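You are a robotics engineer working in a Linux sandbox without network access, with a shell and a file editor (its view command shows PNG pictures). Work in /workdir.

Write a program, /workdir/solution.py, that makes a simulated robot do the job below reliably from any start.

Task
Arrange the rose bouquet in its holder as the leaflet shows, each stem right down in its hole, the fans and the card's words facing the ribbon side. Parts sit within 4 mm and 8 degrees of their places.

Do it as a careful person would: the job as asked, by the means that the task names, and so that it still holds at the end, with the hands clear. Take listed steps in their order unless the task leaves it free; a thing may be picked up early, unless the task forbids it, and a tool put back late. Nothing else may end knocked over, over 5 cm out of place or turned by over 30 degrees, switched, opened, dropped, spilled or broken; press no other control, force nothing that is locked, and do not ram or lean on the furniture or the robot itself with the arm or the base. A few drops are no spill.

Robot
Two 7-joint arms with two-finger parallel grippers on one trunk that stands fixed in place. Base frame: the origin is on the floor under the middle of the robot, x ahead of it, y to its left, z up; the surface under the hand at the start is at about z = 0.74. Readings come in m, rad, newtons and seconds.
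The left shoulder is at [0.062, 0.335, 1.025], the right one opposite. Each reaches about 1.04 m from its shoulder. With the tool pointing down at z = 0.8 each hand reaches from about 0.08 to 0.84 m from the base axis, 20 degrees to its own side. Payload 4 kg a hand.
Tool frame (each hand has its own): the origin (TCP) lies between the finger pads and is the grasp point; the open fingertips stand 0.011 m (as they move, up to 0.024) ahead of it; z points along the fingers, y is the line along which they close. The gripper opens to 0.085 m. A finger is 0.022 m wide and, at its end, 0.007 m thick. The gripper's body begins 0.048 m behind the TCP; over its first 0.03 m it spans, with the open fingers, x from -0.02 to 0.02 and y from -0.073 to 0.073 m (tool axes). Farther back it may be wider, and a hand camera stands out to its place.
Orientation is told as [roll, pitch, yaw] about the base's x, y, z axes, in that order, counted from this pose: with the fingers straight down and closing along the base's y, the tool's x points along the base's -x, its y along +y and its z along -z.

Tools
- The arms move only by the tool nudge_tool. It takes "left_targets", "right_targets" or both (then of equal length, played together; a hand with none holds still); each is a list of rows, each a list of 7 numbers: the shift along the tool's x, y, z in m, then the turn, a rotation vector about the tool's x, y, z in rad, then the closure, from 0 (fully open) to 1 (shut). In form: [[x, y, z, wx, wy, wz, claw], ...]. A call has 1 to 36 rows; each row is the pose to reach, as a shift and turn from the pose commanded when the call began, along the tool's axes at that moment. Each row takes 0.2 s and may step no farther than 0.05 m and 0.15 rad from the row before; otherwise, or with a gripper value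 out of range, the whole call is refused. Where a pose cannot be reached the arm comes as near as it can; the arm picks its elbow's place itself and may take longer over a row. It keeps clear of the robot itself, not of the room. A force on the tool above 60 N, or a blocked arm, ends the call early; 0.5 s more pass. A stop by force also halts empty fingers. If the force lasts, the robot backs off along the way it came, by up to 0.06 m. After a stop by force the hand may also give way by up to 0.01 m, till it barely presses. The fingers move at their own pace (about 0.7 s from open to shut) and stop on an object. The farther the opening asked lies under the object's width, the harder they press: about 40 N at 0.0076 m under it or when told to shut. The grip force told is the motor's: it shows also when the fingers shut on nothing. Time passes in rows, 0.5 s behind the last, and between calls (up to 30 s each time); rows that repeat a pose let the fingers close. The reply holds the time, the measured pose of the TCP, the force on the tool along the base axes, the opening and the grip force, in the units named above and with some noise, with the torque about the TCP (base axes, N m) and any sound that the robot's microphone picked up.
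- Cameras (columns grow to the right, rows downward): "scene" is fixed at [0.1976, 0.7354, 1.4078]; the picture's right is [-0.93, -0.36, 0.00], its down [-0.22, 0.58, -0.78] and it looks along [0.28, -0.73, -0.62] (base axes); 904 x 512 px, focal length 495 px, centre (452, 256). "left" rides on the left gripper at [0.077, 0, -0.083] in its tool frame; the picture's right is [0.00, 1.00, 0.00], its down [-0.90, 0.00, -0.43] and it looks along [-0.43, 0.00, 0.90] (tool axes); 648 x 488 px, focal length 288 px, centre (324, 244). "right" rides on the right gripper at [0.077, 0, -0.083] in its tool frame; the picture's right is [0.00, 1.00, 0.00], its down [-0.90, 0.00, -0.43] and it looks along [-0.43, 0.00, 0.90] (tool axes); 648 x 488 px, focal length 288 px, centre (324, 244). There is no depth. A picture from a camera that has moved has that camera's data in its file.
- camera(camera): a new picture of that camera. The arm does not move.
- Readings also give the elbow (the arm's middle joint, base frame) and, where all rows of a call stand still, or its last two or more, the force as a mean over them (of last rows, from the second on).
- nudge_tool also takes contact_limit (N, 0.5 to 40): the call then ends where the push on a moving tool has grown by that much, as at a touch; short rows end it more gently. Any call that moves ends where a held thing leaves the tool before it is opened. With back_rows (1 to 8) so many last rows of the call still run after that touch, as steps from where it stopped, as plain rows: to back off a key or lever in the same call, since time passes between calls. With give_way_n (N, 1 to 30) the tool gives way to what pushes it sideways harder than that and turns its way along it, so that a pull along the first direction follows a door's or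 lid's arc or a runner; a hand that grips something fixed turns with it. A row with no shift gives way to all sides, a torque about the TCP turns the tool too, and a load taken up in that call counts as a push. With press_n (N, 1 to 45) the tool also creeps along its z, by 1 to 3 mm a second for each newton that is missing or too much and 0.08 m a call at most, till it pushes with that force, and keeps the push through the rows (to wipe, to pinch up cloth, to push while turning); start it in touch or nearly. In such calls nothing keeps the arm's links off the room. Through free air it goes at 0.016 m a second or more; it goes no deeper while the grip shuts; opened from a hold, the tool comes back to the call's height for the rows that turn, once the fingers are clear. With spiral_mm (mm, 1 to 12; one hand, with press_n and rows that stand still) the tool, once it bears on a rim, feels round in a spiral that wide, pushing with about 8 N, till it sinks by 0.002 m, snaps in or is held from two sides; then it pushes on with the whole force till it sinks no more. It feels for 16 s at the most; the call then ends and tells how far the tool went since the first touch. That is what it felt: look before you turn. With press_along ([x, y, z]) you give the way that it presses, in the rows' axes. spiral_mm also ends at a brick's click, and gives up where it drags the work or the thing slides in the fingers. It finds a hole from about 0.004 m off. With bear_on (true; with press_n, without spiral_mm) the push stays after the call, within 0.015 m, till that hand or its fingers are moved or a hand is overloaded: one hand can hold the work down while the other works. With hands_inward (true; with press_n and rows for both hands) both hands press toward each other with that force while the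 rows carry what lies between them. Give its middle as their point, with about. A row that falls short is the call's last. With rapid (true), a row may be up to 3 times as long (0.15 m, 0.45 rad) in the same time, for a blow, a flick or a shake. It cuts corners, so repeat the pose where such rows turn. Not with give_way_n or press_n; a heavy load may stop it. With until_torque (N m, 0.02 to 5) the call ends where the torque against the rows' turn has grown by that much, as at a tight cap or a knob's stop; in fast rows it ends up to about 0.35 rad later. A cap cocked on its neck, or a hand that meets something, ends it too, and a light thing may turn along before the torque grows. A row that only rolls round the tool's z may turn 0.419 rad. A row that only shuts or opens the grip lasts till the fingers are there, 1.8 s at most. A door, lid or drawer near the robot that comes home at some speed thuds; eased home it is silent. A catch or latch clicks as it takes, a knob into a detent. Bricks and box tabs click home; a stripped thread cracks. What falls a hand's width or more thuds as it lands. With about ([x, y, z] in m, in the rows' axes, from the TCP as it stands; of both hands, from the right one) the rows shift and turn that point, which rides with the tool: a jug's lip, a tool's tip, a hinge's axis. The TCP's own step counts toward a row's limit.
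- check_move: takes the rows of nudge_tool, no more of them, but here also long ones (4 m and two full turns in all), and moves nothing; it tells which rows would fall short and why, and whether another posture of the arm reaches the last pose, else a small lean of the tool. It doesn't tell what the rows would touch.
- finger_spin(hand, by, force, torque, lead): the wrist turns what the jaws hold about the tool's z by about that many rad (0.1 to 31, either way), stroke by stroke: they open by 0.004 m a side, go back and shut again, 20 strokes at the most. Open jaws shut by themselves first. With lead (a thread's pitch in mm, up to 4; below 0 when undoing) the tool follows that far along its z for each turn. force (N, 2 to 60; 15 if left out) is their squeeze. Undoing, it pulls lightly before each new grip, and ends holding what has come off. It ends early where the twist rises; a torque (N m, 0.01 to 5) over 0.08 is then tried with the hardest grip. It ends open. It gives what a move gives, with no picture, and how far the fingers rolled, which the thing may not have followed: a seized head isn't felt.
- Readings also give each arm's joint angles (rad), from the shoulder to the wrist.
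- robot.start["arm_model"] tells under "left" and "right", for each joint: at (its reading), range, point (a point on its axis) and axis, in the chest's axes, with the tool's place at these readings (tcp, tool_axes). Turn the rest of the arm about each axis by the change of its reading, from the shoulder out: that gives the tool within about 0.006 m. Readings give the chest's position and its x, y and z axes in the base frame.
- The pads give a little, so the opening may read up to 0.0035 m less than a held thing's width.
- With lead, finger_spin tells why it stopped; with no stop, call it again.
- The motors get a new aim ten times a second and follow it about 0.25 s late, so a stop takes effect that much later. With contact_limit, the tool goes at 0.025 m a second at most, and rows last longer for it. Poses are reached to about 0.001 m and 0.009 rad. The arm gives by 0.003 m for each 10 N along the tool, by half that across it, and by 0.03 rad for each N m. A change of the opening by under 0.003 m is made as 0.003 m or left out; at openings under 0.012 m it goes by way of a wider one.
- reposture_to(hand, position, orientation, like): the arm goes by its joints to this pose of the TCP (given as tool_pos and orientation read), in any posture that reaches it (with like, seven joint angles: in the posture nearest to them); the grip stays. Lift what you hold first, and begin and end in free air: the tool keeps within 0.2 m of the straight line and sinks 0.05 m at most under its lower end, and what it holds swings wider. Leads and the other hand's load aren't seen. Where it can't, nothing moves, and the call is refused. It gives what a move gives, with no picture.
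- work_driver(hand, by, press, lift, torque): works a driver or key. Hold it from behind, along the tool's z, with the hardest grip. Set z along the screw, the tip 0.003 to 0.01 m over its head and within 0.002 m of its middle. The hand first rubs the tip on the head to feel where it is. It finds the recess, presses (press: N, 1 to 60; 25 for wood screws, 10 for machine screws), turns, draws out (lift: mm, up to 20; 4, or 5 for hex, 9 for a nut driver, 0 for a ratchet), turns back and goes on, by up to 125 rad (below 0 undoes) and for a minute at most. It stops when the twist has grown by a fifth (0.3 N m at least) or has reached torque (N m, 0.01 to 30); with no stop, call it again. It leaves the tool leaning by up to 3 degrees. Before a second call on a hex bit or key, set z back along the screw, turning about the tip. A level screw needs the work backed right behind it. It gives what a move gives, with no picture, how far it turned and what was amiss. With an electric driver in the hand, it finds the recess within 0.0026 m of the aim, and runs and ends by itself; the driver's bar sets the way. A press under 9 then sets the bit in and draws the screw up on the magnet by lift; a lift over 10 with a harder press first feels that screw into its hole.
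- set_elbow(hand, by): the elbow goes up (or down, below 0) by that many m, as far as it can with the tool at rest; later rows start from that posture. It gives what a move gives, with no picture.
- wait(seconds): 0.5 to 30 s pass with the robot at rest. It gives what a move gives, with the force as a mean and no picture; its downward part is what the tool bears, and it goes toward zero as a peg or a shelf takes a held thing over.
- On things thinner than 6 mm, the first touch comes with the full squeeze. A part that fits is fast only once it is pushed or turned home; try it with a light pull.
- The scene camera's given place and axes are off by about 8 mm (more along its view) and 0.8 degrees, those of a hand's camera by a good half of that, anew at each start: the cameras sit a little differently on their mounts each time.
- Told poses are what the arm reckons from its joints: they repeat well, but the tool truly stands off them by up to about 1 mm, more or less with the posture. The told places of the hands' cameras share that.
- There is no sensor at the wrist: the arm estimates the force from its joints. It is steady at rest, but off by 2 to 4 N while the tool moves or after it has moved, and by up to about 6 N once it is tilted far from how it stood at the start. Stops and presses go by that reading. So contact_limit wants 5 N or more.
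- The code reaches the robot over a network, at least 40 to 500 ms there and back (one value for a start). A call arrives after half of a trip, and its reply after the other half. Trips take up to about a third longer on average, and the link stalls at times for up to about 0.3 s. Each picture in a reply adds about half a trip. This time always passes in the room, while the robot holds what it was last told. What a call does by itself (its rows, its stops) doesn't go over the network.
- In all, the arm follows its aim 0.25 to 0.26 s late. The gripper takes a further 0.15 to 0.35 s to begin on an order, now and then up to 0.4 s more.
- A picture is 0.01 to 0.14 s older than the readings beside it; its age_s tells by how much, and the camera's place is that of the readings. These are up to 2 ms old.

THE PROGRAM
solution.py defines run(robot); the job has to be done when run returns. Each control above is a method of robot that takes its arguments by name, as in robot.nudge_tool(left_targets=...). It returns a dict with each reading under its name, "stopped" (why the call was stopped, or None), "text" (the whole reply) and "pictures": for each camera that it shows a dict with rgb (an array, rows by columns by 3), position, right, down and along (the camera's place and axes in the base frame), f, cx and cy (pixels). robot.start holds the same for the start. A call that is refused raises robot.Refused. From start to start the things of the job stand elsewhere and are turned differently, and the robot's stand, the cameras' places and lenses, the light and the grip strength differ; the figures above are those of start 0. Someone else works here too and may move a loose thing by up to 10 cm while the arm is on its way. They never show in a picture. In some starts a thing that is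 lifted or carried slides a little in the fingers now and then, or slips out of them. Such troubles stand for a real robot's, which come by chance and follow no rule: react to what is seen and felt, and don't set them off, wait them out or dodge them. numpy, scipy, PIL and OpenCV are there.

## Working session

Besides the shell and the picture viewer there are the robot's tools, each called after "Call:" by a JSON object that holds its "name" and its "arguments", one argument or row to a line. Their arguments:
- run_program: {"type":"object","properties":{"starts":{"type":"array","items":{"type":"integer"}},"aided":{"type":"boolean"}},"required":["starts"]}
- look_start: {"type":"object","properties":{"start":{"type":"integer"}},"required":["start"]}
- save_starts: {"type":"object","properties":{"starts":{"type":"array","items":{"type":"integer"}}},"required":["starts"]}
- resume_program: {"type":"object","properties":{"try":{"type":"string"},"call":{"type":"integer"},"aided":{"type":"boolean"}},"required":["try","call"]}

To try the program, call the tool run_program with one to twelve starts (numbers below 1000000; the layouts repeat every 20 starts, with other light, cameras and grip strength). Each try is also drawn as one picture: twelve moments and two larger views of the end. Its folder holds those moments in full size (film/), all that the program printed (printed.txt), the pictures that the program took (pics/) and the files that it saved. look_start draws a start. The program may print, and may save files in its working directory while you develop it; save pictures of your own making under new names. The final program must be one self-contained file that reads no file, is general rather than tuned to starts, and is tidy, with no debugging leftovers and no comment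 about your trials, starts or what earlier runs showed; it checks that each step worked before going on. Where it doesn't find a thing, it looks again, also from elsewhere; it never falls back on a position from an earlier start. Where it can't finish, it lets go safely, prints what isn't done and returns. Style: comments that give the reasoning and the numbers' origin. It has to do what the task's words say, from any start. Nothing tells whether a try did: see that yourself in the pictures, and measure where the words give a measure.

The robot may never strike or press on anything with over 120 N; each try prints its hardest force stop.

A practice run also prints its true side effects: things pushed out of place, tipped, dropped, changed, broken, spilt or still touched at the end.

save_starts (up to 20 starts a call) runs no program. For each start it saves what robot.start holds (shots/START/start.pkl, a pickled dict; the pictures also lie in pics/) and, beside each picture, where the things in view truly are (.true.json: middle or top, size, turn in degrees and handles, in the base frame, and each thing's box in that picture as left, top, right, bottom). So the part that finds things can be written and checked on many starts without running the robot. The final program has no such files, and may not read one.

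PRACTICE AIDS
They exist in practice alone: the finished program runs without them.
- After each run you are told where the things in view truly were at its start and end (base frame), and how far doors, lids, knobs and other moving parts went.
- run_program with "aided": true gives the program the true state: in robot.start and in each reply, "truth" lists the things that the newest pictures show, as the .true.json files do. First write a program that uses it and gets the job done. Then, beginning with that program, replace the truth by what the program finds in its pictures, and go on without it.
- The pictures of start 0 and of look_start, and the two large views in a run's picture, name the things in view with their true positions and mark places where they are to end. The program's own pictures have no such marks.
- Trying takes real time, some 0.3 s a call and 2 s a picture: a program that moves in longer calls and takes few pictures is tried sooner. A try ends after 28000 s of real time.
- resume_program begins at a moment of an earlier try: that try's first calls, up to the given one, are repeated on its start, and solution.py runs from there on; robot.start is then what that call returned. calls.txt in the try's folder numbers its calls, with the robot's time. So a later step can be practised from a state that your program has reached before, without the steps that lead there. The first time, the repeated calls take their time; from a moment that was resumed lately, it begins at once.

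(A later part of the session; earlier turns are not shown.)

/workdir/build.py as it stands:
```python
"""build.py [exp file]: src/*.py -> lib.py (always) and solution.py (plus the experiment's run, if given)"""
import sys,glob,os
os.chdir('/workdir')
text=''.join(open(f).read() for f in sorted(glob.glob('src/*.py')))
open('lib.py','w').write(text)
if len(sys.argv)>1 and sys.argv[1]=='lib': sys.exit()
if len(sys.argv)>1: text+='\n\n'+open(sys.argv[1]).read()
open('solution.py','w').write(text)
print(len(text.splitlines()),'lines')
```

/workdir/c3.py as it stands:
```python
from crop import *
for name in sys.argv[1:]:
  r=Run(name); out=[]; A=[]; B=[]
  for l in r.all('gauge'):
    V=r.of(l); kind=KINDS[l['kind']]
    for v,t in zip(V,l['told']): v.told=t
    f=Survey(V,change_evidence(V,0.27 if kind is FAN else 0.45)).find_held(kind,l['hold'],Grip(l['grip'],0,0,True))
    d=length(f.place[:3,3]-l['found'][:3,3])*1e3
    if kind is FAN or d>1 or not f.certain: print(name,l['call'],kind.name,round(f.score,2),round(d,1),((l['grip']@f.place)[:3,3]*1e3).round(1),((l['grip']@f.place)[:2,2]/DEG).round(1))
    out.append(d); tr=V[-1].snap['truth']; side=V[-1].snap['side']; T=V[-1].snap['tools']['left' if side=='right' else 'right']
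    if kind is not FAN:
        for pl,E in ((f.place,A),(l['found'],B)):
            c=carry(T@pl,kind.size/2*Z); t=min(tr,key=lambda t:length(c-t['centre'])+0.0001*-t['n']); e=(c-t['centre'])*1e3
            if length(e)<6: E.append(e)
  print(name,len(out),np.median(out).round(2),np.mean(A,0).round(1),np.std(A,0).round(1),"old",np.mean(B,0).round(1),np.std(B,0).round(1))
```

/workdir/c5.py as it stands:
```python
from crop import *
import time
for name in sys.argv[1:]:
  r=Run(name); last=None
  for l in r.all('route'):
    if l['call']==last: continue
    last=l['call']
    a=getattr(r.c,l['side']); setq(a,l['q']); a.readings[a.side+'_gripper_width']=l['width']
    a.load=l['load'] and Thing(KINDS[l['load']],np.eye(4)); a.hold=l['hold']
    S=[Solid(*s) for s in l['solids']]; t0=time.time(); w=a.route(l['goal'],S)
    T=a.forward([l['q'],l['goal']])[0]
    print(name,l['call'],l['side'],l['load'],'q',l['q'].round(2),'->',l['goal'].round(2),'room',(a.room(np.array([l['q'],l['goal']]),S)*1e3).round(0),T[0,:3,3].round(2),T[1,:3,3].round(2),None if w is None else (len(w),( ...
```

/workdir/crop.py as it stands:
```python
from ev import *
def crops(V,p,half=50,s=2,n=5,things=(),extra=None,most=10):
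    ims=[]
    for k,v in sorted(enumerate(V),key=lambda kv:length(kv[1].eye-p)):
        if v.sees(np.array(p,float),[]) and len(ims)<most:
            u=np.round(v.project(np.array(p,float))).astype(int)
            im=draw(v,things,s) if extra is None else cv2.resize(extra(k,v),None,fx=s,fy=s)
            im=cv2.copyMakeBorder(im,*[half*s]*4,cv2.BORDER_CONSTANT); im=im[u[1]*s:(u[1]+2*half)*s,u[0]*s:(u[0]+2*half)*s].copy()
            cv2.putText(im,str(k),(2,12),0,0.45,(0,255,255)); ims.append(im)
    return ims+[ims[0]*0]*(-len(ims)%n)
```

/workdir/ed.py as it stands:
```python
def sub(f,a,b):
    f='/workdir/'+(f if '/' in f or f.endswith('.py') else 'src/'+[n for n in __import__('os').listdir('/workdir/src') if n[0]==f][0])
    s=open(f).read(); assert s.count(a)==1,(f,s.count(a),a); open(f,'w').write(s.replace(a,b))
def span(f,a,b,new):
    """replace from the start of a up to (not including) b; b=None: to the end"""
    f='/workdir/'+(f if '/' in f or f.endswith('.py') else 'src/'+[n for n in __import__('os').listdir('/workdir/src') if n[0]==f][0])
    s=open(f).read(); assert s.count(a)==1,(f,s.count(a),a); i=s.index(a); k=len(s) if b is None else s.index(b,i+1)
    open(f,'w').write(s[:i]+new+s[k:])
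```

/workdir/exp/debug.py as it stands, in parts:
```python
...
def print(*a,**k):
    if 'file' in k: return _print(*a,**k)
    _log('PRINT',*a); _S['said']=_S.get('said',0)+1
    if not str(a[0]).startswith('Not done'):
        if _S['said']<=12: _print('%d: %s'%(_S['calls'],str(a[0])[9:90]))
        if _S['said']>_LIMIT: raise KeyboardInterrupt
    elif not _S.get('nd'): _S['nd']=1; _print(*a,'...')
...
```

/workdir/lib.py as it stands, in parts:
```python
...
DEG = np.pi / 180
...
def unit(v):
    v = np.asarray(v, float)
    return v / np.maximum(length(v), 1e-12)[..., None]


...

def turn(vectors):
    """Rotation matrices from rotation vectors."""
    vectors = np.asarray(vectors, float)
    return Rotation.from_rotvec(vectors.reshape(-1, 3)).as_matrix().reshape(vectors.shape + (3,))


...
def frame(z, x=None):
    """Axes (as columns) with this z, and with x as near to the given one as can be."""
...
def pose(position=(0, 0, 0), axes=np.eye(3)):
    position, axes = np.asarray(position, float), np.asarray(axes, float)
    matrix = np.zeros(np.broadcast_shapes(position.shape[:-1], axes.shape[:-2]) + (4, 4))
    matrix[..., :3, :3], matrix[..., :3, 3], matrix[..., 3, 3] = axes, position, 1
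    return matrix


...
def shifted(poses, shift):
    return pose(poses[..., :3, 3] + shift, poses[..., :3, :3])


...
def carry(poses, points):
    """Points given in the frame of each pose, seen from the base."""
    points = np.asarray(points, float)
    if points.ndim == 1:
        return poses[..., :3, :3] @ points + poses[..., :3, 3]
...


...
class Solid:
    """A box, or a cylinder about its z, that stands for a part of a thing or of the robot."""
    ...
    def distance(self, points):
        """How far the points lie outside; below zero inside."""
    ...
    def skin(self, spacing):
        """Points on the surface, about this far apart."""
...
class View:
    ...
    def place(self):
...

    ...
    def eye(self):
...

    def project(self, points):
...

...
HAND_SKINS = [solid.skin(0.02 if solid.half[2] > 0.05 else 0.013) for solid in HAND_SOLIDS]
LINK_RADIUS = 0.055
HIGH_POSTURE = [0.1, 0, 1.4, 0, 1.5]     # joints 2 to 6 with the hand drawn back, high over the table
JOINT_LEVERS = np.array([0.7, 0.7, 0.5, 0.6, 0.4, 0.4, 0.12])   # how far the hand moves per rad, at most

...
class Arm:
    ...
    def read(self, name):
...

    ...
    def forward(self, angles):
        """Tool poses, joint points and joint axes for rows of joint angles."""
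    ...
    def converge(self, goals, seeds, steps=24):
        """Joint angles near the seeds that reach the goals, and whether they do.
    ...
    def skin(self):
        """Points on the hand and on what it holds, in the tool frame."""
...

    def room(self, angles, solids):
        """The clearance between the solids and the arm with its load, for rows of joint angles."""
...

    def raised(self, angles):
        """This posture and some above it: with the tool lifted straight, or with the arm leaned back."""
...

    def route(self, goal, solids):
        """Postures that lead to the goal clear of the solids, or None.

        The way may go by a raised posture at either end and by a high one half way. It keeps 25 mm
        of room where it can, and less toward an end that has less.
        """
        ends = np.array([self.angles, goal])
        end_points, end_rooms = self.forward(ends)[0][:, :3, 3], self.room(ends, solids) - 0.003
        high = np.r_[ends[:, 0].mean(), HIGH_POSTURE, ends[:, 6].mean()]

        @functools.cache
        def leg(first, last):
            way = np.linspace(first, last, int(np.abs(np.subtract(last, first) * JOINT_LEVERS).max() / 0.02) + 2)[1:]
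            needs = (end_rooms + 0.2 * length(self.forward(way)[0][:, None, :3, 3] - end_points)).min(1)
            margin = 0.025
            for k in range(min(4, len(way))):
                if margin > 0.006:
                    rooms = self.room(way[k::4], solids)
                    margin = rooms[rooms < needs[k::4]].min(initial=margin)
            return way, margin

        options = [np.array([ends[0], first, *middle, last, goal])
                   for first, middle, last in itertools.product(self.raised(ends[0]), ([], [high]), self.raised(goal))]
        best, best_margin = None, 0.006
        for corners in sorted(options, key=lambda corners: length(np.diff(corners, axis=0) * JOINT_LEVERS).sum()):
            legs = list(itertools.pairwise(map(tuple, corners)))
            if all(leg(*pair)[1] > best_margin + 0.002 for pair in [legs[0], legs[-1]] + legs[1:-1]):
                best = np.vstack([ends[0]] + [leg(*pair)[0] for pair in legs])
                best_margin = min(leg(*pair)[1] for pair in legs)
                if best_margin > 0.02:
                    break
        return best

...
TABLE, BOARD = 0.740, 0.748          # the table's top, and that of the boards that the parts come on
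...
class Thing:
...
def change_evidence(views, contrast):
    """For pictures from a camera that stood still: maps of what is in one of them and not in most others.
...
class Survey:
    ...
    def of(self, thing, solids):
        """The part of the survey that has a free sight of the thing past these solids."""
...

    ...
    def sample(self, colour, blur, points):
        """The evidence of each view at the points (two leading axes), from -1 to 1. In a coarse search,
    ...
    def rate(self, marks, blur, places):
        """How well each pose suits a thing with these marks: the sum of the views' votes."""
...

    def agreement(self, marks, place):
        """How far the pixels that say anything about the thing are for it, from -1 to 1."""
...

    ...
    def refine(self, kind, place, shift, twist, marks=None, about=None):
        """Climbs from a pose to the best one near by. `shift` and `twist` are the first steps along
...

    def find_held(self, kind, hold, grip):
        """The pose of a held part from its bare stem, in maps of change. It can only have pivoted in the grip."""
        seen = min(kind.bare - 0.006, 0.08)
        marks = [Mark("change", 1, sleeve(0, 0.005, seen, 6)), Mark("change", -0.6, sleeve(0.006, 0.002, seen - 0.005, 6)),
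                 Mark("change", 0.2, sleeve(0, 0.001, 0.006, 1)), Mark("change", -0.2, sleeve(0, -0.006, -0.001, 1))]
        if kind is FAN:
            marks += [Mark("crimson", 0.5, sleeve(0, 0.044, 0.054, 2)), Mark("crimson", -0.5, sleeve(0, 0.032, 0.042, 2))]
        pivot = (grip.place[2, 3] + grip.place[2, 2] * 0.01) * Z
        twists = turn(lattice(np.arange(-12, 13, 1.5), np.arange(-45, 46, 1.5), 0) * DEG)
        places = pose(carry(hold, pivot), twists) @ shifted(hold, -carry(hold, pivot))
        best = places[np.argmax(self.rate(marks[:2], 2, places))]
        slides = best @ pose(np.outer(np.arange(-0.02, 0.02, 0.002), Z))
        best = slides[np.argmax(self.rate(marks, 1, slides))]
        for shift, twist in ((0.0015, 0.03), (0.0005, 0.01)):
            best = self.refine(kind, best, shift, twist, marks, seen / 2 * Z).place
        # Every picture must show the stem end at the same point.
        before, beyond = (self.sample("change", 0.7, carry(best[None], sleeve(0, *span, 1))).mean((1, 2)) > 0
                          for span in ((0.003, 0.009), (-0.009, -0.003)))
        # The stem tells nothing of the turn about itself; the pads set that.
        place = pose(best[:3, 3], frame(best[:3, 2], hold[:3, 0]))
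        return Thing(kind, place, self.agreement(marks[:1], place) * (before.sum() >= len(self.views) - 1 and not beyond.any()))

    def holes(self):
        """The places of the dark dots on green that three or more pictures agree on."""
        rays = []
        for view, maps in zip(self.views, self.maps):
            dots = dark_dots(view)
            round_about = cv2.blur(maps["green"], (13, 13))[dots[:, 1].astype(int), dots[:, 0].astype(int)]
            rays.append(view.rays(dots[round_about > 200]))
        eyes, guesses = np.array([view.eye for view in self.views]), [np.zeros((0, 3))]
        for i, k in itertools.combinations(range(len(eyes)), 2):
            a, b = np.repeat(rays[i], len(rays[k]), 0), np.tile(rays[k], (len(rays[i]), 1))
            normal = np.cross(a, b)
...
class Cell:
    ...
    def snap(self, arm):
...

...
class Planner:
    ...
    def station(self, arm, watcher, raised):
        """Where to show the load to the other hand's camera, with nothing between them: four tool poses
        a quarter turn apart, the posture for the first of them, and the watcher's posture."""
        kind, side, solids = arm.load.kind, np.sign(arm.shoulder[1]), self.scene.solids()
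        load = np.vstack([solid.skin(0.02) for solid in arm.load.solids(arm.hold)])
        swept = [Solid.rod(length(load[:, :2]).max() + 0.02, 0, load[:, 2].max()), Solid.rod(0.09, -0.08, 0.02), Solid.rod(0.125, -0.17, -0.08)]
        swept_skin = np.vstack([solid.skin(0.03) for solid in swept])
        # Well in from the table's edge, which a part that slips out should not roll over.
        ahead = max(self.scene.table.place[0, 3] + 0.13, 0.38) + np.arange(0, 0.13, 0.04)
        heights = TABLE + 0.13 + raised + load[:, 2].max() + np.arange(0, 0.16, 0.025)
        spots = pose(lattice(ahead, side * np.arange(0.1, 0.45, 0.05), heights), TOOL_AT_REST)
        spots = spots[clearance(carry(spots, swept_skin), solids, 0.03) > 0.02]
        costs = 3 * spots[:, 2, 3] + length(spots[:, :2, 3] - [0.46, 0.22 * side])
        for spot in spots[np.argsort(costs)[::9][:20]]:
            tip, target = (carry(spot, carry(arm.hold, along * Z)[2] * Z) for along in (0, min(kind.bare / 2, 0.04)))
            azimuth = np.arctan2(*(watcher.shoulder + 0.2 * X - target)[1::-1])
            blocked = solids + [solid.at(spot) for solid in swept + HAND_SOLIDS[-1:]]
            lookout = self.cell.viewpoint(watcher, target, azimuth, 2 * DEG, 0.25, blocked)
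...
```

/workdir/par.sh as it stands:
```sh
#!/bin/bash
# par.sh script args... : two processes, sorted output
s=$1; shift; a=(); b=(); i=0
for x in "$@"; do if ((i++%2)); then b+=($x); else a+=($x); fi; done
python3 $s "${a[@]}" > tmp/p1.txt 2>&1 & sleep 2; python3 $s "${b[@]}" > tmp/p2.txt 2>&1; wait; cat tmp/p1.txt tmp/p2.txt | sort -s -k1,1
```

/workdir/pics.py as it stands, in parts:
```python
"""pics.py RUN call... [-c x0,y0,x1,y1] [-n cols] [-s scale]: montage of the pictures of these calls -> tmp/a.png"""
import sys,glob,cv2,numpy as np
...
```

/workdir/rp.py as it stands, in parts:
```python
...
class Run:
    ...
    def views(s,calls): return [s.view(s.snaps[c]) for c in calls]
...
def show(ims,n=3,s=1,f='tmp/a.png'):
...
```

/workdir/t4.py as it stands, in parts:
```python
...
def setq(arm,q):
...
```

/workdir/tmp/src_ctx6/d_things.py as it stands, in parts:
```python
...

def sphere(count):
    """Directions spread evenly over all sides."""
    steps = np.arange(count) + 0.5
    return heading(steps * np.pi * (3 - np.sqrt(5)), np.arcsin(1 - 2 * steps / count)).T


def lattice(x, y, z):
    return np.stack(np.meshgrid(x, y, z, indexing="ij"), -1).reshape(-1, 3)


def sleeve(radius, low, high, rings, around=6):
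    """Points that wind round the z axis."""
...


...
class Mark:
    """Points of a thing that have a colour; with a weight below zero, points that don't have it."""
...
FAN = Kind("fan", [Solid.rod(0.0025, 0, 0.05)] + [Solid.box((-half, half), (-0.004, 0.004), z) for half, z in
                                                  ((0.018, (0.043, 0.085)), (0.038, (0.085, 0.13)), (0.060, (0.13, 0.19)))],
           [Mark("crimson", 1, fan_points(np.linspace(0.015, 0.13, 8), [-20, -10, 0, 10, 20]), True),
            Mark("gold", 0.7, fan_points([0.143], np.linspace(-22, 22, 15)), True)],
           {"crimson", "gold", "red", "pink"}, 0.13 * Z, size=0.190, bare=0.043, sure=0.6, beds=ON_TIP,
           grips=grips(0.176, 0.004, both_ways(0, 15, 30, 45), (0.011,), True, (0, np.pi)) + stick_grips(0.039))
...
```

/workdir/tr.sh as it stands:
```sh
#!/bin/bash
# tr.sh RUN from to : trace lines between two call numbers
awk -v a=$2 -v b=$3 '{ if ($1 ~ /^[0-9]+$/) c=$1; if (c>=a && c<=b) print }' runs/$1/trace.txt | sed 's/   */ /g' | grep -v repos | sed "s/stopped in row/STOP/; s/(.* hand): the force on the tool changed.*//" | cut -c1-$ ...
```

```bash
cd /workdir; python3 - <<'EOF'
from crop import *
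for name,calls in (('022_start107',(289,723,786,875)),('022_start108',(373,394))):
  r=Run(name)
  for c in calls:
    l=r.get('route',c)
    a=getattr(r.c,l['side']); setq(a,l['q']); a.readings[a.side+'_gripper_width']=l['width']
    a.load=l['load'] and Thing(KINDS[l['load']],np.eye(4)); a.hold=l['hold']
    S=[Solid(*s) for s in l['solids']]
    print(name,c)
    for q in (l['q'],l['goal']):
        rooms=[a.room(q[None],[s])[0] for s in S]; i=np.argmin(rooms); P=carry(a.forward(q)[0][0],a.skin()); j=np.argmin(S[i].distance(P))
        print('  ',round(rooms[i]*1e3),S[i].place[:3,3].round(3),S[i].half,'hand pt',a.skin()[j].round(3),round(S[i].distance(P).min()*1e3))
        for u in a.raised(q)[1:]:
            print('      ',(a.room(np.linspace(q,u,9),S)*1e3).round().astype(int))
EOF
```

```text
022_start107 289
   -8 [ 0.507 -0.25   0.84 ] [0.0205 0.0205 0.016 ] hand pt [-0.037  0.014  0.01 ] -8
       [ -8  -9 -10  -8  -7  -3   1   6  13]
       [-8 -9 -9 -8 -6 -3  1  8 15]
       [ -8  -9 -11 -11 -11  -8  -3   3  10]
       [ -8 -11  -6   1  16  33  49  50  50]
       [ -8 -11  -5   1  17  34  50  50  50]
       [ -8 -13 -12  -1  14  29  45  50  50]
       [ -8 -11   4  30  50  50  50  50  50]
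       [ -8 -11   5  31  50  50  50  50  50]
       [ -8 -13   2  27  50  50  50  50  50]
       [-8 -8 -8 -1  9 19 30 41 50]
       [-8 -6 -6  5 19 34 50 50 50]
       [-8 -9  3 25 50 50 50 50 26]
   22 [-0.08  0.    0.8 ] [0.22 0.42 0.3 ] hand pt [ 0.02  -0.074 -0.046] 332
       [22 23 23 24 24 25 25 26 27]
       [22 23 23 23 24 24 24 25 25]
       [22 23 24 25 26 27 27 28 29]
       [22 23 24 25 26 27 28 30 31]
       [22 23 23 24 24 25 26 26 27]
       [22 24 25 27 29 31 33 35 37]
       [22 23 24 26 27 28 30 32 33]
       [22 25 27 30 33 36 39 42 45]
       [22 24 25 27 29 32 34 37 40]
       [22 25 29 34 40 46 50 50 50]
       [22 28 35 45 50 50 50 50 50]
022_start107 723
   42 [-0.08  0.    0.8 ] [0.22 0.42 0.3 ] hand pt [-0.02  -0.074 -0.046] 323
       [42 43 44 45 46 47 47 48 49]
       [42 43 44 45 46 46 47 48 49]
       [42 44 45 46 47 48 49 50 50]
       [42 44 45 46 47 49 50 50 50]
       [42 44 45 46 47 48 49 50 50]
       [42 44 46 48 50 50 50 50 50]
       [42 44 45 46 48 49 50 50 50]
       [42 44 45 46 47 48 49 50 50]
       [42 45 47 50 50 50 50 50 50]
       [42 45 47 50 50 50 50 50 50]
       [42 47 50 50 50 50 50 50 50]
       [42 50 50 50 50 50 50 50 50]
   7 [ 0.586 -0.415  0.888] [0.028 0.002 0.02 ] hand pt [ 0.01  -0.074 -0.085] 7
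       [ 7  5  3  2  0 -2 -2 -2 -2]
       [ 7  4  3  0 -1 -2 -1 -2 -2]
       [7 3 3 2 1 0 0 0 0]
       [ 7  1 -2 -2  0 -1 12 26 39]
       [ 7  1 -2 -2 -2 -2 -1 -2  7]
       [ 7  2 -1 -2 -2  0  4 15 26]
       [ 7 -1  0  0 19 33 46 47 50]
       [ 7 -1 -2 -2 -1 10 27 41 42]
       [ 7 -2  0 -1  6 28 44 46 48]
       [ 7  2 -2 -2  1 17 29 38 43]
       [ 7 -1  3 19 43 45 48 50 50]
       [ 7  2 25 45 49 50 50 50 50]
022_start107 786
   40 [-0.08  0.    0.8 ] [0.22 0.42 0.3 ] hand pt [-0.02  -0.074 -0.046] 323
       [40 41 43 44 45 46 47 48 49]
       [40 41 42 44 45 46 47 48 49]
       [40 42 43 44 46 47 48 49 50]
       [40 42 43 45 47 48 50 50 50]
       [40 42 43 45 46 48 49 50 50]
       [40 42 45 47 49 50 50 50 50]
       [40 42 44 45 47 48 50 50 50]
       [40 42 43 45 46 48 49 50 50]
       [40 43 46 49 50 50 50 50 50]
       [40 43 46 48 50 50 50 50 50]
       [40 46 50 50 50 50 50 50 50]
       [40 49 50 50 50 50 50 50 50]
   11 [ 0.586 -0.415  0.888] [0.028 0.002 0.02 ] hand pt [-0.01  -0.074 -0.085] 11
       [11  8  4  3  3  3  3  2  6]
       [11  5  0 -1 -2 -2 -2 -2 -1]
       [11 -1 -2  4 14 25 34 45 50]
       [11  3 12 32 50 50 50 50 50]
022_start107 875
   4 [ 0.589 -0.412  0.808] [0.0025 0.0025 0.06  ] hand pt [-0.066  0.002  0.012] 4
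       [4 4 2 1 1 1 1 1 3]
       [ 4  4  0 -2 -2 -2 -1  0  1]
       [ 4  4  2 -1  1  0 -2 -2 -1]
       [ 4  0 -2 -2  7 22 29 41 48]
       [ 4  1  0 -1  0  0 13 21 34]
       [ 4 -2  1  3 26 44 45 45 46]
       [ 4 -2  1 -1  5 20 33 45 45]
       [ 4 -1 -1  6 28 46 47 50 50]
       [ 4 -2  2 37 48 50 50 50 50]
   29 [-0.08  0.    0.8 ] [0.22 0.42 0.3 ] hand pt [ 0.02  -0.074 -0.046] 313
       [29 30 31 33 34 35 36 38 39]
       [29 30 31 32 34 35 36 37 38]
       [29 31 32 34 35 37 38 40 41]
       [29 31 33 36 38 40 43 45 47]
       [29 31 33 35 37 39 42 44 46]
       [29 32 35 38 41 44 47 49 50]
       [29 32 35 38 41 44 47 50 50]
       [29 32 34 37 40 43 46 48 50]
       [29 33 38 42 47 50 50 50 50]
       [29 32 35 39 42 45 49 50 50]
       [29 35 42 49 50 50 50 50 50]
       [29 39 50 50 50 50 50 50 50]
022_start108 373
   50 [-0.08  0.    0.8 ] [0.22 0.42 0.3 ] hand pt [ 0.082  0.046 -0.168] 244
       [50 50 50 50 50 50 50 50 50]
       [50 50 50 50 50 50 50 50 50]
       [50 50 50 50 50 50 50 50 50]
       [50 50 50 50 50 50 50 50 50]
       [50 50 50 50 50 50 50 50 50]
       [50 50 50 50 50 50 50 50 50]
       [50 50 50 50 50 50 50 50 50]
       [50 50 50 50 50 50 50 50 50]
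       [50 50 50 50 50 50 50 50 50]
       [50 50 50 50 50 50 50 50 50]
       [50 50 50 50 50 50 50 50 50]
       [50 50 50 50 50 50 50 30  3]
   15 [ 0.509 -1.216  1.64 ] [1.25  0.505 1.1  ] hand pt [-0.009  0.047 -0.33 ] 19
       [15 15 14 14 14 14 14 15 15]
       [15 14 12 11 10  9  8  7  7]
       [15 17 19 21 24 26 29 32 34]
       [15 13 11 10 10 10 11 13 15]
       [15 10  6  3  0 -1 -3 -3 -2]
       [15 18 22 26 31 36 43 49 50]
       [15  8  3  0 -1  0  3  8 15]
       [15 17 21 27 36 46 50 50 50]
       [15 15 14 14 15 15  9  2 -5]
       [15 22 30 39 48 50 50 50 50]
       [15 22 31 39 39 39 41 46 50]
022_start108 394
   8 [ 0.509 -1.216  1.64 ] [1.25  0.505 1.1  ] hand pt [-0.009  0.047 -0.33 ] 13
       [8 8 8 7 7 7 7 8 8]
       [8 7 6 4 3 3 2 1 1]
       [ 8 11 13 15 18 20 23 26 29]
       [8 6 4 3 2 3 4 6 8]
       [ 8  4  0 -3 -6 -7 -8 -8 -8]
       [ 8 12 15 20 25 31 38 45 50]
       [ 8 11 15 22 30 41 50 50 50]
       [  8   8   9   9   9   1  -6 -14 -22]
       [ 8 17 26 36 46 49 50 50 50]
       [ 8 17 29 30 29 28 30 33 38]
   28 [ 0.509 -1.216  1.64 ] [1.25  0.505 1.1  ] hand pt [ 0.047  0.009 -0.33 ] 31
       [28 28 28 27 27 27 28 28 28]
       [28 27 25 24 23 22 21 20 19]
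       [28 31 33 36 39 42 45 48 50]
       [28 27 25 25 24 25 25 26 28]
       [28 24 21 18 15 13 11 10  9]
       [28 33 38 44 50 50 50 50 50]
       [28 23 20 18 17 18 20 23 28]
       [28 19 12  5  0 -3 -5 -5 -4]
       [28 35 43 50 50 50 50 50 50]
       [28 31 35 39 43 48 50 50 50]
       [28 40 50 50 50 50 50 50 50]
       [28 49 50 50 50 50 50 50 39]
```

```bash
cd /workdir; python3 - <<'EOF'
from ed import *
span('c','    def route(self, goal, solids):','        @functools.cache','''    def escape(self, angles, solids):
        """Postures that lead from this one out of a tight spot, each a step toward more room and rather up than down."""
        way, steps = [angles], 0.012 * sphere(30)
        while len(way) < 14 and self.room(way[-1][None], solids)[0] < AMPLE_ROOM:
            onward, reached = self.converge(shifted(self.forward(way[-1])[0], steps), way[-1], 5)
            if not reached.any():
                break
            way.append(onward[reached][np.argmax(self.room(onward[reached], solids) + 0.15 * steps[reached, 2])])
        return np.array(way)

    def route(self, goal, solids):
        """Postures that lead to the goal clear of the solids, or None.

        The way may go by a raised posture at either end and by a high one half way. It keeps ample
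        room where it can, and less toward an end that has less.
        """
        way_out, way_in = self.escape(self.angles, solids), self.escape(goal, solids)[::-1]
        ends = np.array([way_out[-1], way_in[0]])
        end_points, end_rooms = self.forward(ends)[0][:, :3, 3], self.room(ends, solids) - 0.003
        middles = [[]] + [[np.r_[swing, HIGH_POSTURE, ends[:, 6].mean()]] for swing in (ends[:, 0].mean(), 0)]

''')
sub('c','            margin = 0.025\n','            margin = AMPLE_ROOM\n')
sub('c','''        options = [np.array([ends[0], first, *middle, last, goal])
                   for first, middle, last in itertools.product(self.raised(ends[0]), ([], [high]), self.raised(goal))]''','''        options = [np.array([ends[0], first, *middle, last, ends[1]])
                   for first, middle, last in itertools.product(self.raised(ends[0]), middles, self.raised(ends[1]))]''')
sub('c','best = np.vstack([ends[0]] + [leg(*pair)[0] for pair in legs])','best = np.vstack([way_out] + [leg(*pair)[0] for pair in legs] + [way_in])')
sub('c','LINK_RADIUS = 0.055\n','LINK_RADIUS = 0.055\nAMPLE_ROOM = 0.025                       # covers the corners that the arm cuts between rows\n')
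s=open('src/d_things.py').read(); i=s.index('def sphere(count):'); k=s.index('def lattice'); f=s[i:k]
open('src/d_things.py','w').write(s[:i]+s[k:]); sub('a','def turn(vectors):',f+'def turn(vectors):')
span('e','    def find_held(self, kind, hold, grip):','    def holes(self):','''    def find_held(self, kind, hold, grip):
        """The pose of a held part from its bare stem, in maps of change that are placed in the tool's frame.

        The arms disagree by up to 3 mm on where the hand is. That shifts the stem to the same side
        in all pictures, whereas its true offset turns with the wrist; so both are found together.
        """
        seen = min(kind.bare - 0.006, 0.08)
        marks = [Mark("change", 1, sleeve(0, 0.005, seen, 6)), Mark("change", -0.6, sleeve(0.006, 0.002, seen - 0.005, 6)),
                 Mark("change", 0.2, sleeve(0, 0.001, 0.006, 1)), Mark("change", -0.2, sleeve(0, -0.006, -0.001, 1))]
        if kind is FAN:
            marks += [Mark("crimson", 0.5, sleeve(0, 0.044, 0.054, 2)), Mark("crimson", -0.5, sleeve(0, 0.032, 0.042, 2))]
        pivot = carry(hold, (grip.place[2, 3] + grip.place[2, 2] * 0.01) * Z)      # it can only have pivoted in the grip
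        places = pose(pivot, turn(lattice(np.arange(-12, 13, 1.5), np.arange(-45, 46, 1.5), 0) * DEG)) @ shifted(hold, -pivot)
        middle, fits = self.views[0].middle, []
        aside = unit(np.subtract(*self.views[0].project(np.outer([0, 0.1], Z))))[::-1] * [1, -1]
        for pixels in range(-6, 7):
            for view in self.views:
                view.middle = middle + pixels * aside
            best = places[np.argmax(self.rate(marks[:2], 2, places))]
            slides = best @ pose(np.outer(np.arange(-0.02, 0.02, 0.002), Z))
            best = slides[np.argmax(self.rate(marks, 1, slides))]
            for shift, twist in ((0.0015, 0.03), (0.0005, 0.01)):
                best = self.refine(kind, best, shift, twist, marks, seen / 2 * Z).place
            # Every picture must show the stem end at the same point.
            before, beyond = (self.sample("change", 0.7, carry(best[None], sleeve(0, *span, 1))).mean((1, 2)) > 0
                              for span in ((0.003, 0.009), (-0.009, -0.003)))
            score = self.agreement(marks[:1], best) * (before.sum() >= len(self.views) - 1 and not beyond.any())
            # The stem tells nothing of the turn about itself; the pads set that.
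            fits.append((self.rate(marks, 1, best[None])[0], Thing(kind, pose(best[:3, 3], frame(best[:3, 2], hold[:3, 0])), score)))
        return max(fits, key=lambda fit: fit[0])[1]

''')
EOF
python3 build.py lib; python3 c5.py 022_start107 022_start108 | cut -c1-20,120-250; ./par.sh c3.py 022_start106 022_start107 022_start108 022_start120 022_start122 021_start101
```

```text
022_start107 289 rig 1.93] room [-8. 22.] [ 0.49 -0.21  0.84] [ 0.5  -0.57  0.83] (53, np.float64(-8.0)) 1.8s
022_start107 723 rig] room [42.  7.] [ 0.51 -0.57  0.92] [ 0.51 -0.5   0.8 ] (44, np.float64(7.0)) 1.0s
022_start107 786 rig] room [40. 11.] [ 0.51 -0.57  0.92] [ 0.51 -0.51  0.8 ] (85, np.float64(11.0)) 1.4s
022_start107 802 rig] room [50.  8.] [ 0.48 -0.61  0.92] [ 0.5 -0.5  0.8] (69, np.float64(8.0)) 1.2s
022_start107 875 rig2.01] room [ 4. 29.] [ 0.66 -0.39  0.84] [ 0.5  -0.56  0.82] (65, np.float64(4.0)) 1.0s
022_start107 876 rig2.01] room [ 1. 29.] [ 0.66 -0.39  0.88] [ 0.5  -0.56  0.82] (41, np.float64(1.0)) 0.5s
022_start108 373 rig] room [50. 15.] [ 0.49 -0.54  0.92] [ 0.43 -0.57  0.81] None 1.6s
022_start108 394 rig] room [ 8. 28.] [ 0.41 -0.58  0.82] [ 0.46 -0.54  0.88] None 1.3s
021_start101 1770 eucalyptus sprig 0.93 1.0 [-6.  -3.3 -1.7] [0.4 1.5]
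021_start101 2143 fan 0.88 24.0 [ 3.  -0.6  0. ] [-1.7  0.1]
021_start101 2156 fan 0.93 41.6 [ 2.5 -0.7 -0. ] [-1.2  0. ]
021_start101 20 0.51 [-0.  -0.3 -0.9] [0.7 0.6 0.4] old [-0.2 -0.2 -0.7] [0.5 0.6 0.4]
022_start106 271 pink rose 0.93 3.4 [ 0.1  0.2 -0.9] [ 0.2 -0.5]
022_start106 283 pink rose 0.93 20.2 [ 0.1  0.1 -1.1] [0.  0.2]
022_start106 295 pink rose 0.93 4.0 [ 0.1 -0.2 -1.1] [ 0.6 -0.3]
022_start106 349 white rose 0.93 4.4 [ 0.8 -0.  -0.1] [ 0.2 -0.1]
022_start106 362 white rose 0.93 4.0 [ 0.6  0.4 -0.3] [-0.  -0.2]
022_start106 375 white rose 0.93 4.6 [ 0.4  0.2 -0.2] [ 0.8 -0.7]
022_start106 470 pink rose 0.93 16.5 [-0.8  0.9 -0.7] [-1.  -0.2]
022_start106 483 pink rose 0.92 2.8 [-0.9  0.5 -1. ] [-0.2 -0.2]
022_start106 540 red rose 0.93 23.6 [1.6 1.3 0.6] [-0.2 -0.4]
022_start106 553 red rose 0.93 4.7 [ 1.7  1.1 -0. ] [-0.2 -1.2]
022_start106 612 red rose 0.93 46.7 [1.2 0.3 0.5] [-0.5  0. ]
022_start106 642 red rose 0.82 4.0 [15.9  3.4 51.6] [-37.  -10.9]
022_start106 686 red rose 0.93 1.9 [-1.4  1.5 -1.9] [ 3.1 -1.2]
022_start106 744 white rose 0.93 25.5 [ 1.6  1.3 -3.6] [-1.4  0.4]
022_start106 757 white rose 0.93 1.9 [ 1.3  0.6 -3.2] [-0.7  1.1]
022_start106 844 white rose 0.93 5.8 [-0.3  1.5 -2.5] [-1.7 -0.5]
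022_start106 907 red rose 0.92 2.0 [-3.4  2.5 -2.4] [ 1.8 -1.1]
022_start106 987 red rose 0.92 2.5 [-0.2  0.6 -1.5] [-3.  -1.2]
022_start106 1002 red rose 0.93 1.8 [-0.7  0.8 -0.9] [-1.8  0.3]
022_start106 1114 eucalyptus sprig 0.9 1.7 [ 7.1 -0.1 -1.2] [-1.3 -0.6]
022_start106 20 4.01 [ 1.1  0.8 -0.1] [0.7 0.6 0.4] old [0.6 0.8 1.6] [2.2 1.4 1. ]
022_start107 2379 fan -0.28 0.3 [-1.2 -0.   0.3] [ 0.6 -1.2]
022_start107 14 0.35 [ 0.1  0.1 -0.7] [0.6 1.  1. ] old [ 0.1  0.  -0.8] [0.8 0.9 1. ]
022_start108 248 pink rose 0.93 1.3 [-0.5 -2.2 -1. ] [1.6 1.2]
022_start108 427 pink rose 0.93 1.6 [ 1.8  1.8 -2.9] [-5.7 -0.9]
022_start108 916 red rose 0.87 2.2 [-0.7  2.5 -2.8] [-2.9 -0.8]
022_start108 974 eucalyptus sprig 0.93 1.5 [ 1.5 -0.4 -0.7] [-1.9 -0. ]
022_start108 1758 eucalyptus sprig 0.91 1.8 [-5.6  9.3 -2. ] [ 0.6 -3.7]
022_start108 1875 fan 0.93 0.8 [-2.4  0.2  1.2] [-0.2  0.8]
022_start108 1942 fan 0.92 1.9 [-0.1  1.4  0.7] [-0.9 -1.5]
022_start108 16 0.72 [ 0.3 -0.1  0.1] [1.  0.4 0.6] old [-0.  -0.1  0.8] [1.5 0.7 0.6]
022_start120 1018 eucalyptus sprig 0.93 1.2 [ 9.4 -5.8 -2.1] [-1.9  2.4]
022_start120 1561 fan 0.93 0.2 [0.7 0.1 0.4] [-1.6  0.6]
022_start120 14 0.19 [ 0.7 -0.1 -0.2] [0.6 0.7 0.7] old [ 0.7  0.1 -0.3] [0.6 0.8 0.7]
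022_start122 379 pink rose 0.93 1.0 [-0.  -0.6 -3.5] [-1.  -0.1]
022_start122 1113 fan 0.93 0.2 [ 0.8 -1.  -0.3] [-0.1  0.6]
022_start122 1169 fan 0.0 0.0 [ 4.3 -0.3  0.7] [-1.4 -0.4]
022_start122 1182 fan 0.93 1.3 [ 4.1 -0.7  0.6] [-1.   0.1]
022_start122 15 0.11 [ 0.1 -0.1 -0.6] [0.4 0.6 0.6] old [ 0.1 -0.1 -0.5] [0.5 0.6 0.5]
```

```bash
cd /workdir; python3 - <<'EOF'
from crop import *
ims=[]
for name,c in (('022_start107',2379),('022_start122',1169),('022_start122',1182)):
    r=Run(name); l=r.get('gauge',c); V=r.of(l); kind=KINDS[l['kind']]
    for v,t in zip(V,l['told']): v.told=t
    M=change_evidence(V,0.27)
    for v,m in zip(V,M):
        u=np.round(v.project(carry(l['hold'],0.025*Z))).astype(int); h=45
        a=v.rgb[u[1]-h:u[1]+h,u[0]-h:u[0]+h,::-1]; b=cv2.cvtColor(m['change'][u[1]-h:u[1]+h,u[0]-h:u[0]+h],cv2.COLOR_GRAY2BGR)
        ims+=[a.copy(),b]
    print(c,V[0].snap['tools'])
    if c==2379: cv2.imwrite('tmp/b.png',np.hstack([v.rgb[::2,::2,::-1] for v in V]))
show(ims,8,2)
a=cv2.imread('tmp/a.png'); b=cv2.imread('tmp/b.png'); b=cv2.resize(b,None,fx=a.shape[1]/b.shape[1],fy=a.shape[1]/b.shape[1]); cv2.imwrite('tmp/a.png',np.vstack([a,b]))
EOF
./tr.sh 022_start107 2300 2400
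```

```text
2379 {'left': array([[-0.3957,  0.9184,  0.0016,  0.451 ],
       [ 0.9184,  0.3957, -0.0037,  0.2087],
       [-0.004 , -0.    , -1.    ,  1.0593],
       [ 0.    ,  0.    ,  0.    ,  1.    ]]), 'right': array([[-0.2109, -0.9292,  0.3036,  0.4147],
       [-0.5456,  0.3695,  0.7522,  0.0512],
       [-0.8111, -0.007 , -0.5849,  1.0305],
       [ 0.    ,  0.    ,  0.    ,  1.    ]])}
1169 {'left': array([[-0.4003,  0.9164, -0.0018,  0.4502],
       [ 0.9164,  0.4003, -0.0008,  0.2084],
       [-0.    , -0.002 , -1.    ,  1.0601],
       [ 0.    ,  0.    ,  0.    ,  1.    ]]), 'right': array([[-0.2098, -0.9327,  0.2934,  0.4138],
       [-0.5477,  0.3607,  0.7549,  0.0509],
       [-0.8099, -0.0023, -0.5865,  1.0322],
       [ 0.    ,  0.    ,  0.    ,  1.    ]])}
1182 {'left': array([[-0.9139, -0.4059,  0.    ,  0.4498],
       [-0.4059,  0.9139,  0.    ,  0.2087],
       [ 0.    ,  0.    , -1.    ,  1.0996],
       [ 0.    ,  0.    ,  0.    ,  1.    ]]), 'right': array([[-0.1576, -0.9298,  0.3326,  0.3871],
       [-0.3857,  0.368 ,  0.846 , -0.0159],
       [-0.9091,  0.005 , -0.4167,  1.0481],
       [ 0.    ,  0.    ,  0.    ,  1.    ]])}
2300 4109.5 r nudge 6.0 [ 0.4369 -0.4064 0.9084] F [-1.2 1.8 2.3] w16.1 g0 
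2302 4112.2 r nudge [ 0.437 -0.4063 0.9085] F [-1.2 1.9 2.4] w2.1 g37 
2303 4115.9 > gauge_stem 
2316 4138.9 < find_held 0.93 pics [2310, 2312, 2314, 2316] [0.1s]
2316 4138.9 < gauge_stem tip [-0.9 0.4 -0.4] tilt [ 0.7 -0.6] card@[ 0.369 -0.347 0.949] t1 s0.00 err[-0.2 0.3 -0.1] tt1 [1.5s]
2316 4138.9 > seat card in hole 3 of the back row goal [ 0.4463 -0.1086 0.794 ]
2325 4154.6 < follow holder moved False 0.32 pics [2325] [0.0s]
2326 4160.6 r nudge 6.0 [ 0.4471 -0.1095 0.9983] F [-0.2 1.1 2.4] w2.1 g37 
2327 4161.6 r nudge 6.0 [ 0.4471 -0.1094 0.9984] F [0.2 1.3 2.1] w2.1 g37 
2329 4166.7 r nudge 6.0 [ 0.4467 -0.11 0.9791] F [-1.2 0.2 2.5] w2.1 g38 
2330 4171.2 r nudge 7.0 [ 0.4478 -0.1095 0.9515] F [ 0.3 -0.2 4.2] w2.1 g37 STOP 19 
2331 4172.3 > let_go off [ 0.1 0.4 -1.9] mm
2332 4174.0 r nudge [ 0.4473 -0.1096 0.953 ] F [0.1 0.4 2.5] w12.7 g0 
2333 4176.8 > choose 2
2333 4176.8 < choose left fan@[0.553 0.245 0.843] t1 s0.94 slant 0 w0.004 cost 0.4 -> fan in socket 2 [0.3s]
2333 4176.8 > inspect left
2345 4194.8 < follow holder moved False 0.27 pics [2338, 2341, 2345] [0.1s]
2345 4194.8 < measure_holes holde@[ 0.456 -0.069 0.775] t0 s0.54 err[ 0.2 -0.4 0. ] tt0 15:[-0. -0.] 16:[ 0. -0.] [0.1s]
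2345 4194.8 > look_closely left fan@[0.553 0.245 0.843] t1 s0.94
2355 4209.3 > take_stock pics [2348, 2351, 2355]
2355 4209.3 < take_stock 2 loose
 fan@[0.552 0.243 0.843] t1 s0.88
 fan@[0.583 0.129 0.843] t6 s0.72 [0.1s]
2355 4209.3 > choose 1
2355 4209.3 < choose left fan@[0.552 0.243 0.843] t1 s0.88 slant 0 w0.004 cost 0.4 -> fan in socket 2 [0.3s]
2355 4209.3 > pick fan [0.551 0.2445 0.9375]
2356 4211.9 l nudge [0.5658 0.2601 1.0418] F [ 1.1 -1. 1. ] w15.6 g0 
2360 4215.2 < still_there True 0.00 fan@[0.552 0.243 0.843] t1 s0.88 [0.0s]
2361 4218.9 l nudge 6.0 [0.5502 0.2447 0.9489] F [ 0.9 -0.9 -1. ] w15.6 g0 
2362 4221.2 l nudge 6.0 [0.5514 0.2449 0.9379] F [-1.9 -1.3 -0.4] w15.6 g0 
2364 4224.1 l nudge [0.5511 0.2444 0.9377] F [ 0.7 -1.4 0.5] w3.9 g40 
2365 4228.0 > gauge_stem 
2379 4249.4 < find_held -0.41 pics [2373, 2375, 2377, 2379] [0.1s]
2379 4249.4 ! SETBACK gauge_stem the stem of the fan is not to be seen in the hand
2379 4249.4 PRINT Setback: the stem of the fan is not to be seen in the hand
```

View /workdir/tmp/a.png

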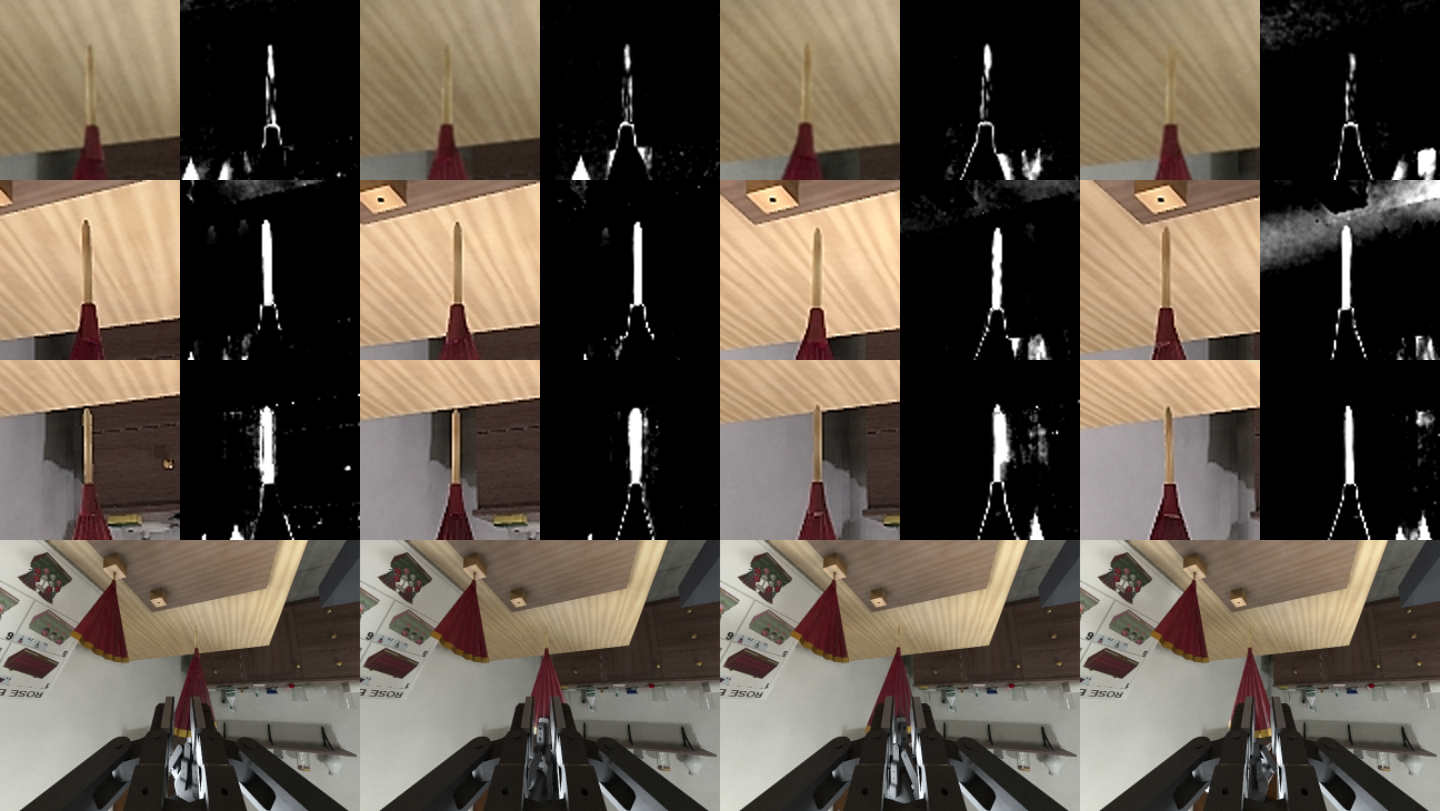

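```bash
cd /workdir; python3 - <<'EOF'
from ed import *
sub('c','''        middles = [[]] + [[np.r_[swing, HIGH_POSTURE, ends[:, 6].mean()]] for swing in (ends[:, 0].mean(), 0)]
''','''        middles = [], [np.r_[ends[:, 0].mean(), HIGH_POSTURE, ends[:, 6].mean()]], [np.r_[0, HIGH_POSTURE[:3], end[4:]] for end in ends]
''')
sub('c','''The way may go by a raised posture at either end and by a high one half way. It keeps ample
        room where it can, and less toward an end that has less.''','''The way may go by a raised posture at either end, and by high ones in between, where the wrist
        is free to turn. It keeps ample room where it can, and less toward an end that has less.''')
sub('e','''            # Every picture must show the stem end at the same point.
''','''            # All pictures but one must show the stem end at the same point.
''')
sub('e','(before.sum() >= len(self.views) - 1 and not beyond.any())','((before & ~beyond).sum() >= len(self.views) - 1)')
sub('h','''        heights = TABLE + 0.13 + raised + load''','''        raised += 0.06 * (kind is FAN)      # its pale stick must not be seen against the table
        heights = TABLE + 0.13 + raised + load''')
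EOF
python3 build.py lib; python3 c5.py 022_start108 | cut -c1-20,120-250; ./tr.sh 022_start108 365 470 150 | grep -v "take_stock\|choose [0-9]" | head -70
```

```text
022_start108 373 rig] room [50. 15.] [ 0.49 -0.54  0.92] [ 0.43 -0.57  0.81] (109, np.float64(15.0)) 1.7s
022_start108 394 rig] room [ 8. 28.] [ 0.41 -0.58  0.82] [ 0.46 -0.54  0.88] (128, np.float64(8.0)) 1.4s
 pink @[ 0.514 -0.533 0.757] t81 s0.91 err[-1.3 -1.5 1.8] tt83 [0.2s]
 372 601.8 < choose right pink @[ 0.514 -0.533 0.757] t81 s0.91 err[-1.3 -1.5 1.8] tt83 slant -30 w0.041 cost 1.6 -> pink rose in hole 1 of the front 
 372 601.8 > pick pink rose [ 0.4711 -0.5503 0.7681]
 373 604.4 r nudge [ 0.4865 -0.5445 0.9202] F [-0.8 -0.4 -0.9] w51.7 g0 
 373 604.4 NO ROUTE right
 373 604.4 NO ROUTE right
 374 608.5 r nudge 6.0 [ 0.487 -0.5446 0.9598] F [-1.1 0.4 -1. ] w51.7 g0 
 374 608.5 ! SETBACK pick no clear way for the right arm
 374 608.5 PRINT Setback: no clear way for the right arm
 374 608.5 < choose right pink @[ 0.514 -0.533 0.757] t81 s0.91 err[-1.3 -1.5 1.8] tt83 slant -30 w0.041 cost 1.6 -> pink rose in hole 1 of the front 
 374 608.5 > look_closely right pink @[ 0.514 -0.533 0.757] t81 s0.91 err[-1.3 -1.5 1.8] tt83
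 pink @[ 0.514 -0.533 0.757] t81 s0.92 err[-0.8 -1.2 1.8] tt83 [0.2s]
 386 621.0 < choose right pink @[ 0.514 -0.533 0.757] t81 s0.92 err[-0.8 -1.2 1.8] tt83 slant -30 w0.041 cost 1.6 -> pink rose in hole 1 of the front 
 386 621.0 > pick pink rose [ 0.4716 -0.55 0.7682]
 391 632.1 < still_there True 0.89 pink @[ 0.514 -0.533 0.757] t81 s0.92 err[-0.8 -1.2 1.8] tt83 [0.0s]
 392 637.5 r nudge 6.0 [ 0.4577 -0.5639 0.784 ] F [-0.1 -1.1 1.8] w51.7 g0 STOP 14 (right hand): the arm was blocked; the commanded pos
 394 640.7 ! SETBACK pick the fingers met something on their way to the pink rose
 394 640.7 PRINT Setback: the fingers met something on their way to the pink rose
 394 640.7 > look_closely right pink @[ 0.514 -0.533 0.757] t81 s0.00 err[-0.8 -1.2 1.8] tt83
 394 640.7 NO ROUTE right
 394 640.7 NO ROUTE right
 394 640.7 NO ROUTE right
 394 640.7 NO ROUTE right
 pink @[ 0.515 -0.531 0.758] t78 s0.86 err[-1.2 -1.3 2.8] tt83 [0.1s]
 400 653.7 < choose right pink @[ 0.515 -0.531 0.758] t78 s0.86 err[-1.2 -1.3 2.8] tt83 slant 30 w0.041 cost 1.7 -> pink rose in hole 1 of the front r
 400 653.7 > pick pink rose [ 0.4699 -0.5509 0.7743]
 407 664.8 < still_there True -0.20 pink @[ 0.515 -0.531 0.758] t78 s0.86 err[-1.2 -1.3 2.8] tt83 [0.1s]
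 408 668.1 r nudge 6.0 [ 0.4606 -0.5528 0.7816] F [-0.4 -1.3 1.4] w51.1 g0 
 409 670.2 r nudge 6.0 [ 0.4697 -0.5512 0.7744] F [ 0.3 -1.4 0.9] w51.1 g0 
 411 673.3 r nudge [ 0.4697 -0.5508 0.7752] F [ 0.9 -1.3 0.7] w41.2 g26 
 412 676.8 > gauge_stem 
 427 706.1 < find_held 0.93 pics [421, 423, 425, 427] [0.1s]
 427 706.1 < gauge_stem tip [ 1.2 1.1 -1.6] tilt [-4.4 -0.8] pink @[ 0.454 -0.192 0.939] t35 s0.00 err[ 0.2 -1. 0.8] tt35 [1.8s]
 427 706.1 > seat pink rose in hole 1 of the front row goal [ 0.4186 -0.0029 0.754 ]
 433 717.4 < follow holder moved False 0.28 pics [433] [0.0s]
 434 723.1 r nudge 6.0 [0.4067 0.0037 0.9031] F [-0.6 -1.1 1.7] w41.2 g27 
 435 724.1 r nudge 6.0 [0.4072 0.0046 0.9034] F [-0.9 -1.5 0.7] w41.2 g27 
 437 729.0 r nudge 6.0 [0.4076 0.0042 0.8839] F [-1.6 -0.8 0.6] w41.2 g26 
 438 732.9 r nudge 7.0 [0.4069 0.0044 0.8605] F [-1.3 0. 2.1] w41.2 g27 STOP 17 
 439 733.9 > let_go off [-0.6 0. 1.2] mm
 440 735.4 r nudge [0.4067 0.0045 0.8613] F [-1.5 0.1 0.9] w47.5 g0 
 441 738.2 < choose right red r@[ 0.512 -0.26 0.802] t3 s0.92 err[ 1.7 -0.5 -0.1] tt4 slant 0 w0.041 cost 0.4 -> red rose in hole 4 of the middle row 
 441 738.2 > inspect right
 451 753.7 < follow holder moved False 0.54 pics [444, 447, 451] [0.1s]
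 451 753.7 < measure_holes holde@[0.461 0.063 0.775] t0 s0.57 err[ 0.8 -0.1 0. ] tt0 6:[-1.8 -0.6] 7:[-1.6 -0.8] 8:[-1.5 -0.9] 9:[-1.4 -1.2] 10:[-1. 0
 451 753.7 > look_closely right red r@[ 0.512 -0.26 0.802] t3 s0.92 err[ 1.7 -0.5 -0.1] tt4
 461 766.7 < follow rack moved False 0.66 pics [454, 457, 461] [0.0s]
 card@[ 0.591 -0.332 0.828] t3 s0.63 err[ 1.4 -0.2 -0.1] tt2
 red r@[ 0.512 -0.26 0.802] t3 s0.89 err[ 1.7 -0.8 -0.1] tt4
 red r@[ 0.502 -0.186 0.802] t3 s0.86 err[ 1.3 -1.4 -0.1] tt3
 red r@[ 0.438 -0.348 0.802] t2 s0.87 err[ 1.5 -0.7 -0. ] tt2
 white@[ 0.43 -0.271 0.802] t2 s0.71 err[ 0.3 -1.6 -0. ] tt2
 red r@[ 0.544 -0.271 0.802] t159 s0.70 err[13. -0.7 -3.3] tt149
 eucal@[ 0.593 -0.253 0.827] t5 s0.81 err[ 5.7 0.2 -0.3] tt2
 eucal@[ 0.581 -0.174 0.827] t3 s0.81 err[ 1.1 0.6 -0.1] tt3 [0.3s]
 461 766.7 < choose right red r@[ 0.512 -0.26 0.802] t3 s0.89 err[ 1.7 -0.8 -0.1] tt4 slant 0 w0.041 cost 0.4 -> red rose in hole 4 of the middle row 
 461 766.7 > pick red rose [ 0.5139 -0.2581 0.8499]
 462 771.4 r nudge [ 0.526 -0.2729 1.0057] F [-1.4 0.7 -1.3] w51.7 g0 
 466 774.6 < still_there True 0.49 red r@[ 0.512 -0.26 0.802] t3 s0.89 err[ 1.7 -0.8 -0.1] tt4 [0.0s]
 467 777.9 r nudge 6.0 [ 0.5151 -0.2578 0.8695] F [-3.1 0. 2.1] w51.7 g1 STOP 13 
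 469 781.3 ! SETBACK pick the fingers met something on their way to the red rose
 469 781.3 PRINT Setback: the fingers met something on their way to the red rose
 469 781.3 > look_closely right red r@[ 0.512 -0.26 0.802] t3 s0.00 err[ 1.7 -0.8 -0.1] tt4
```

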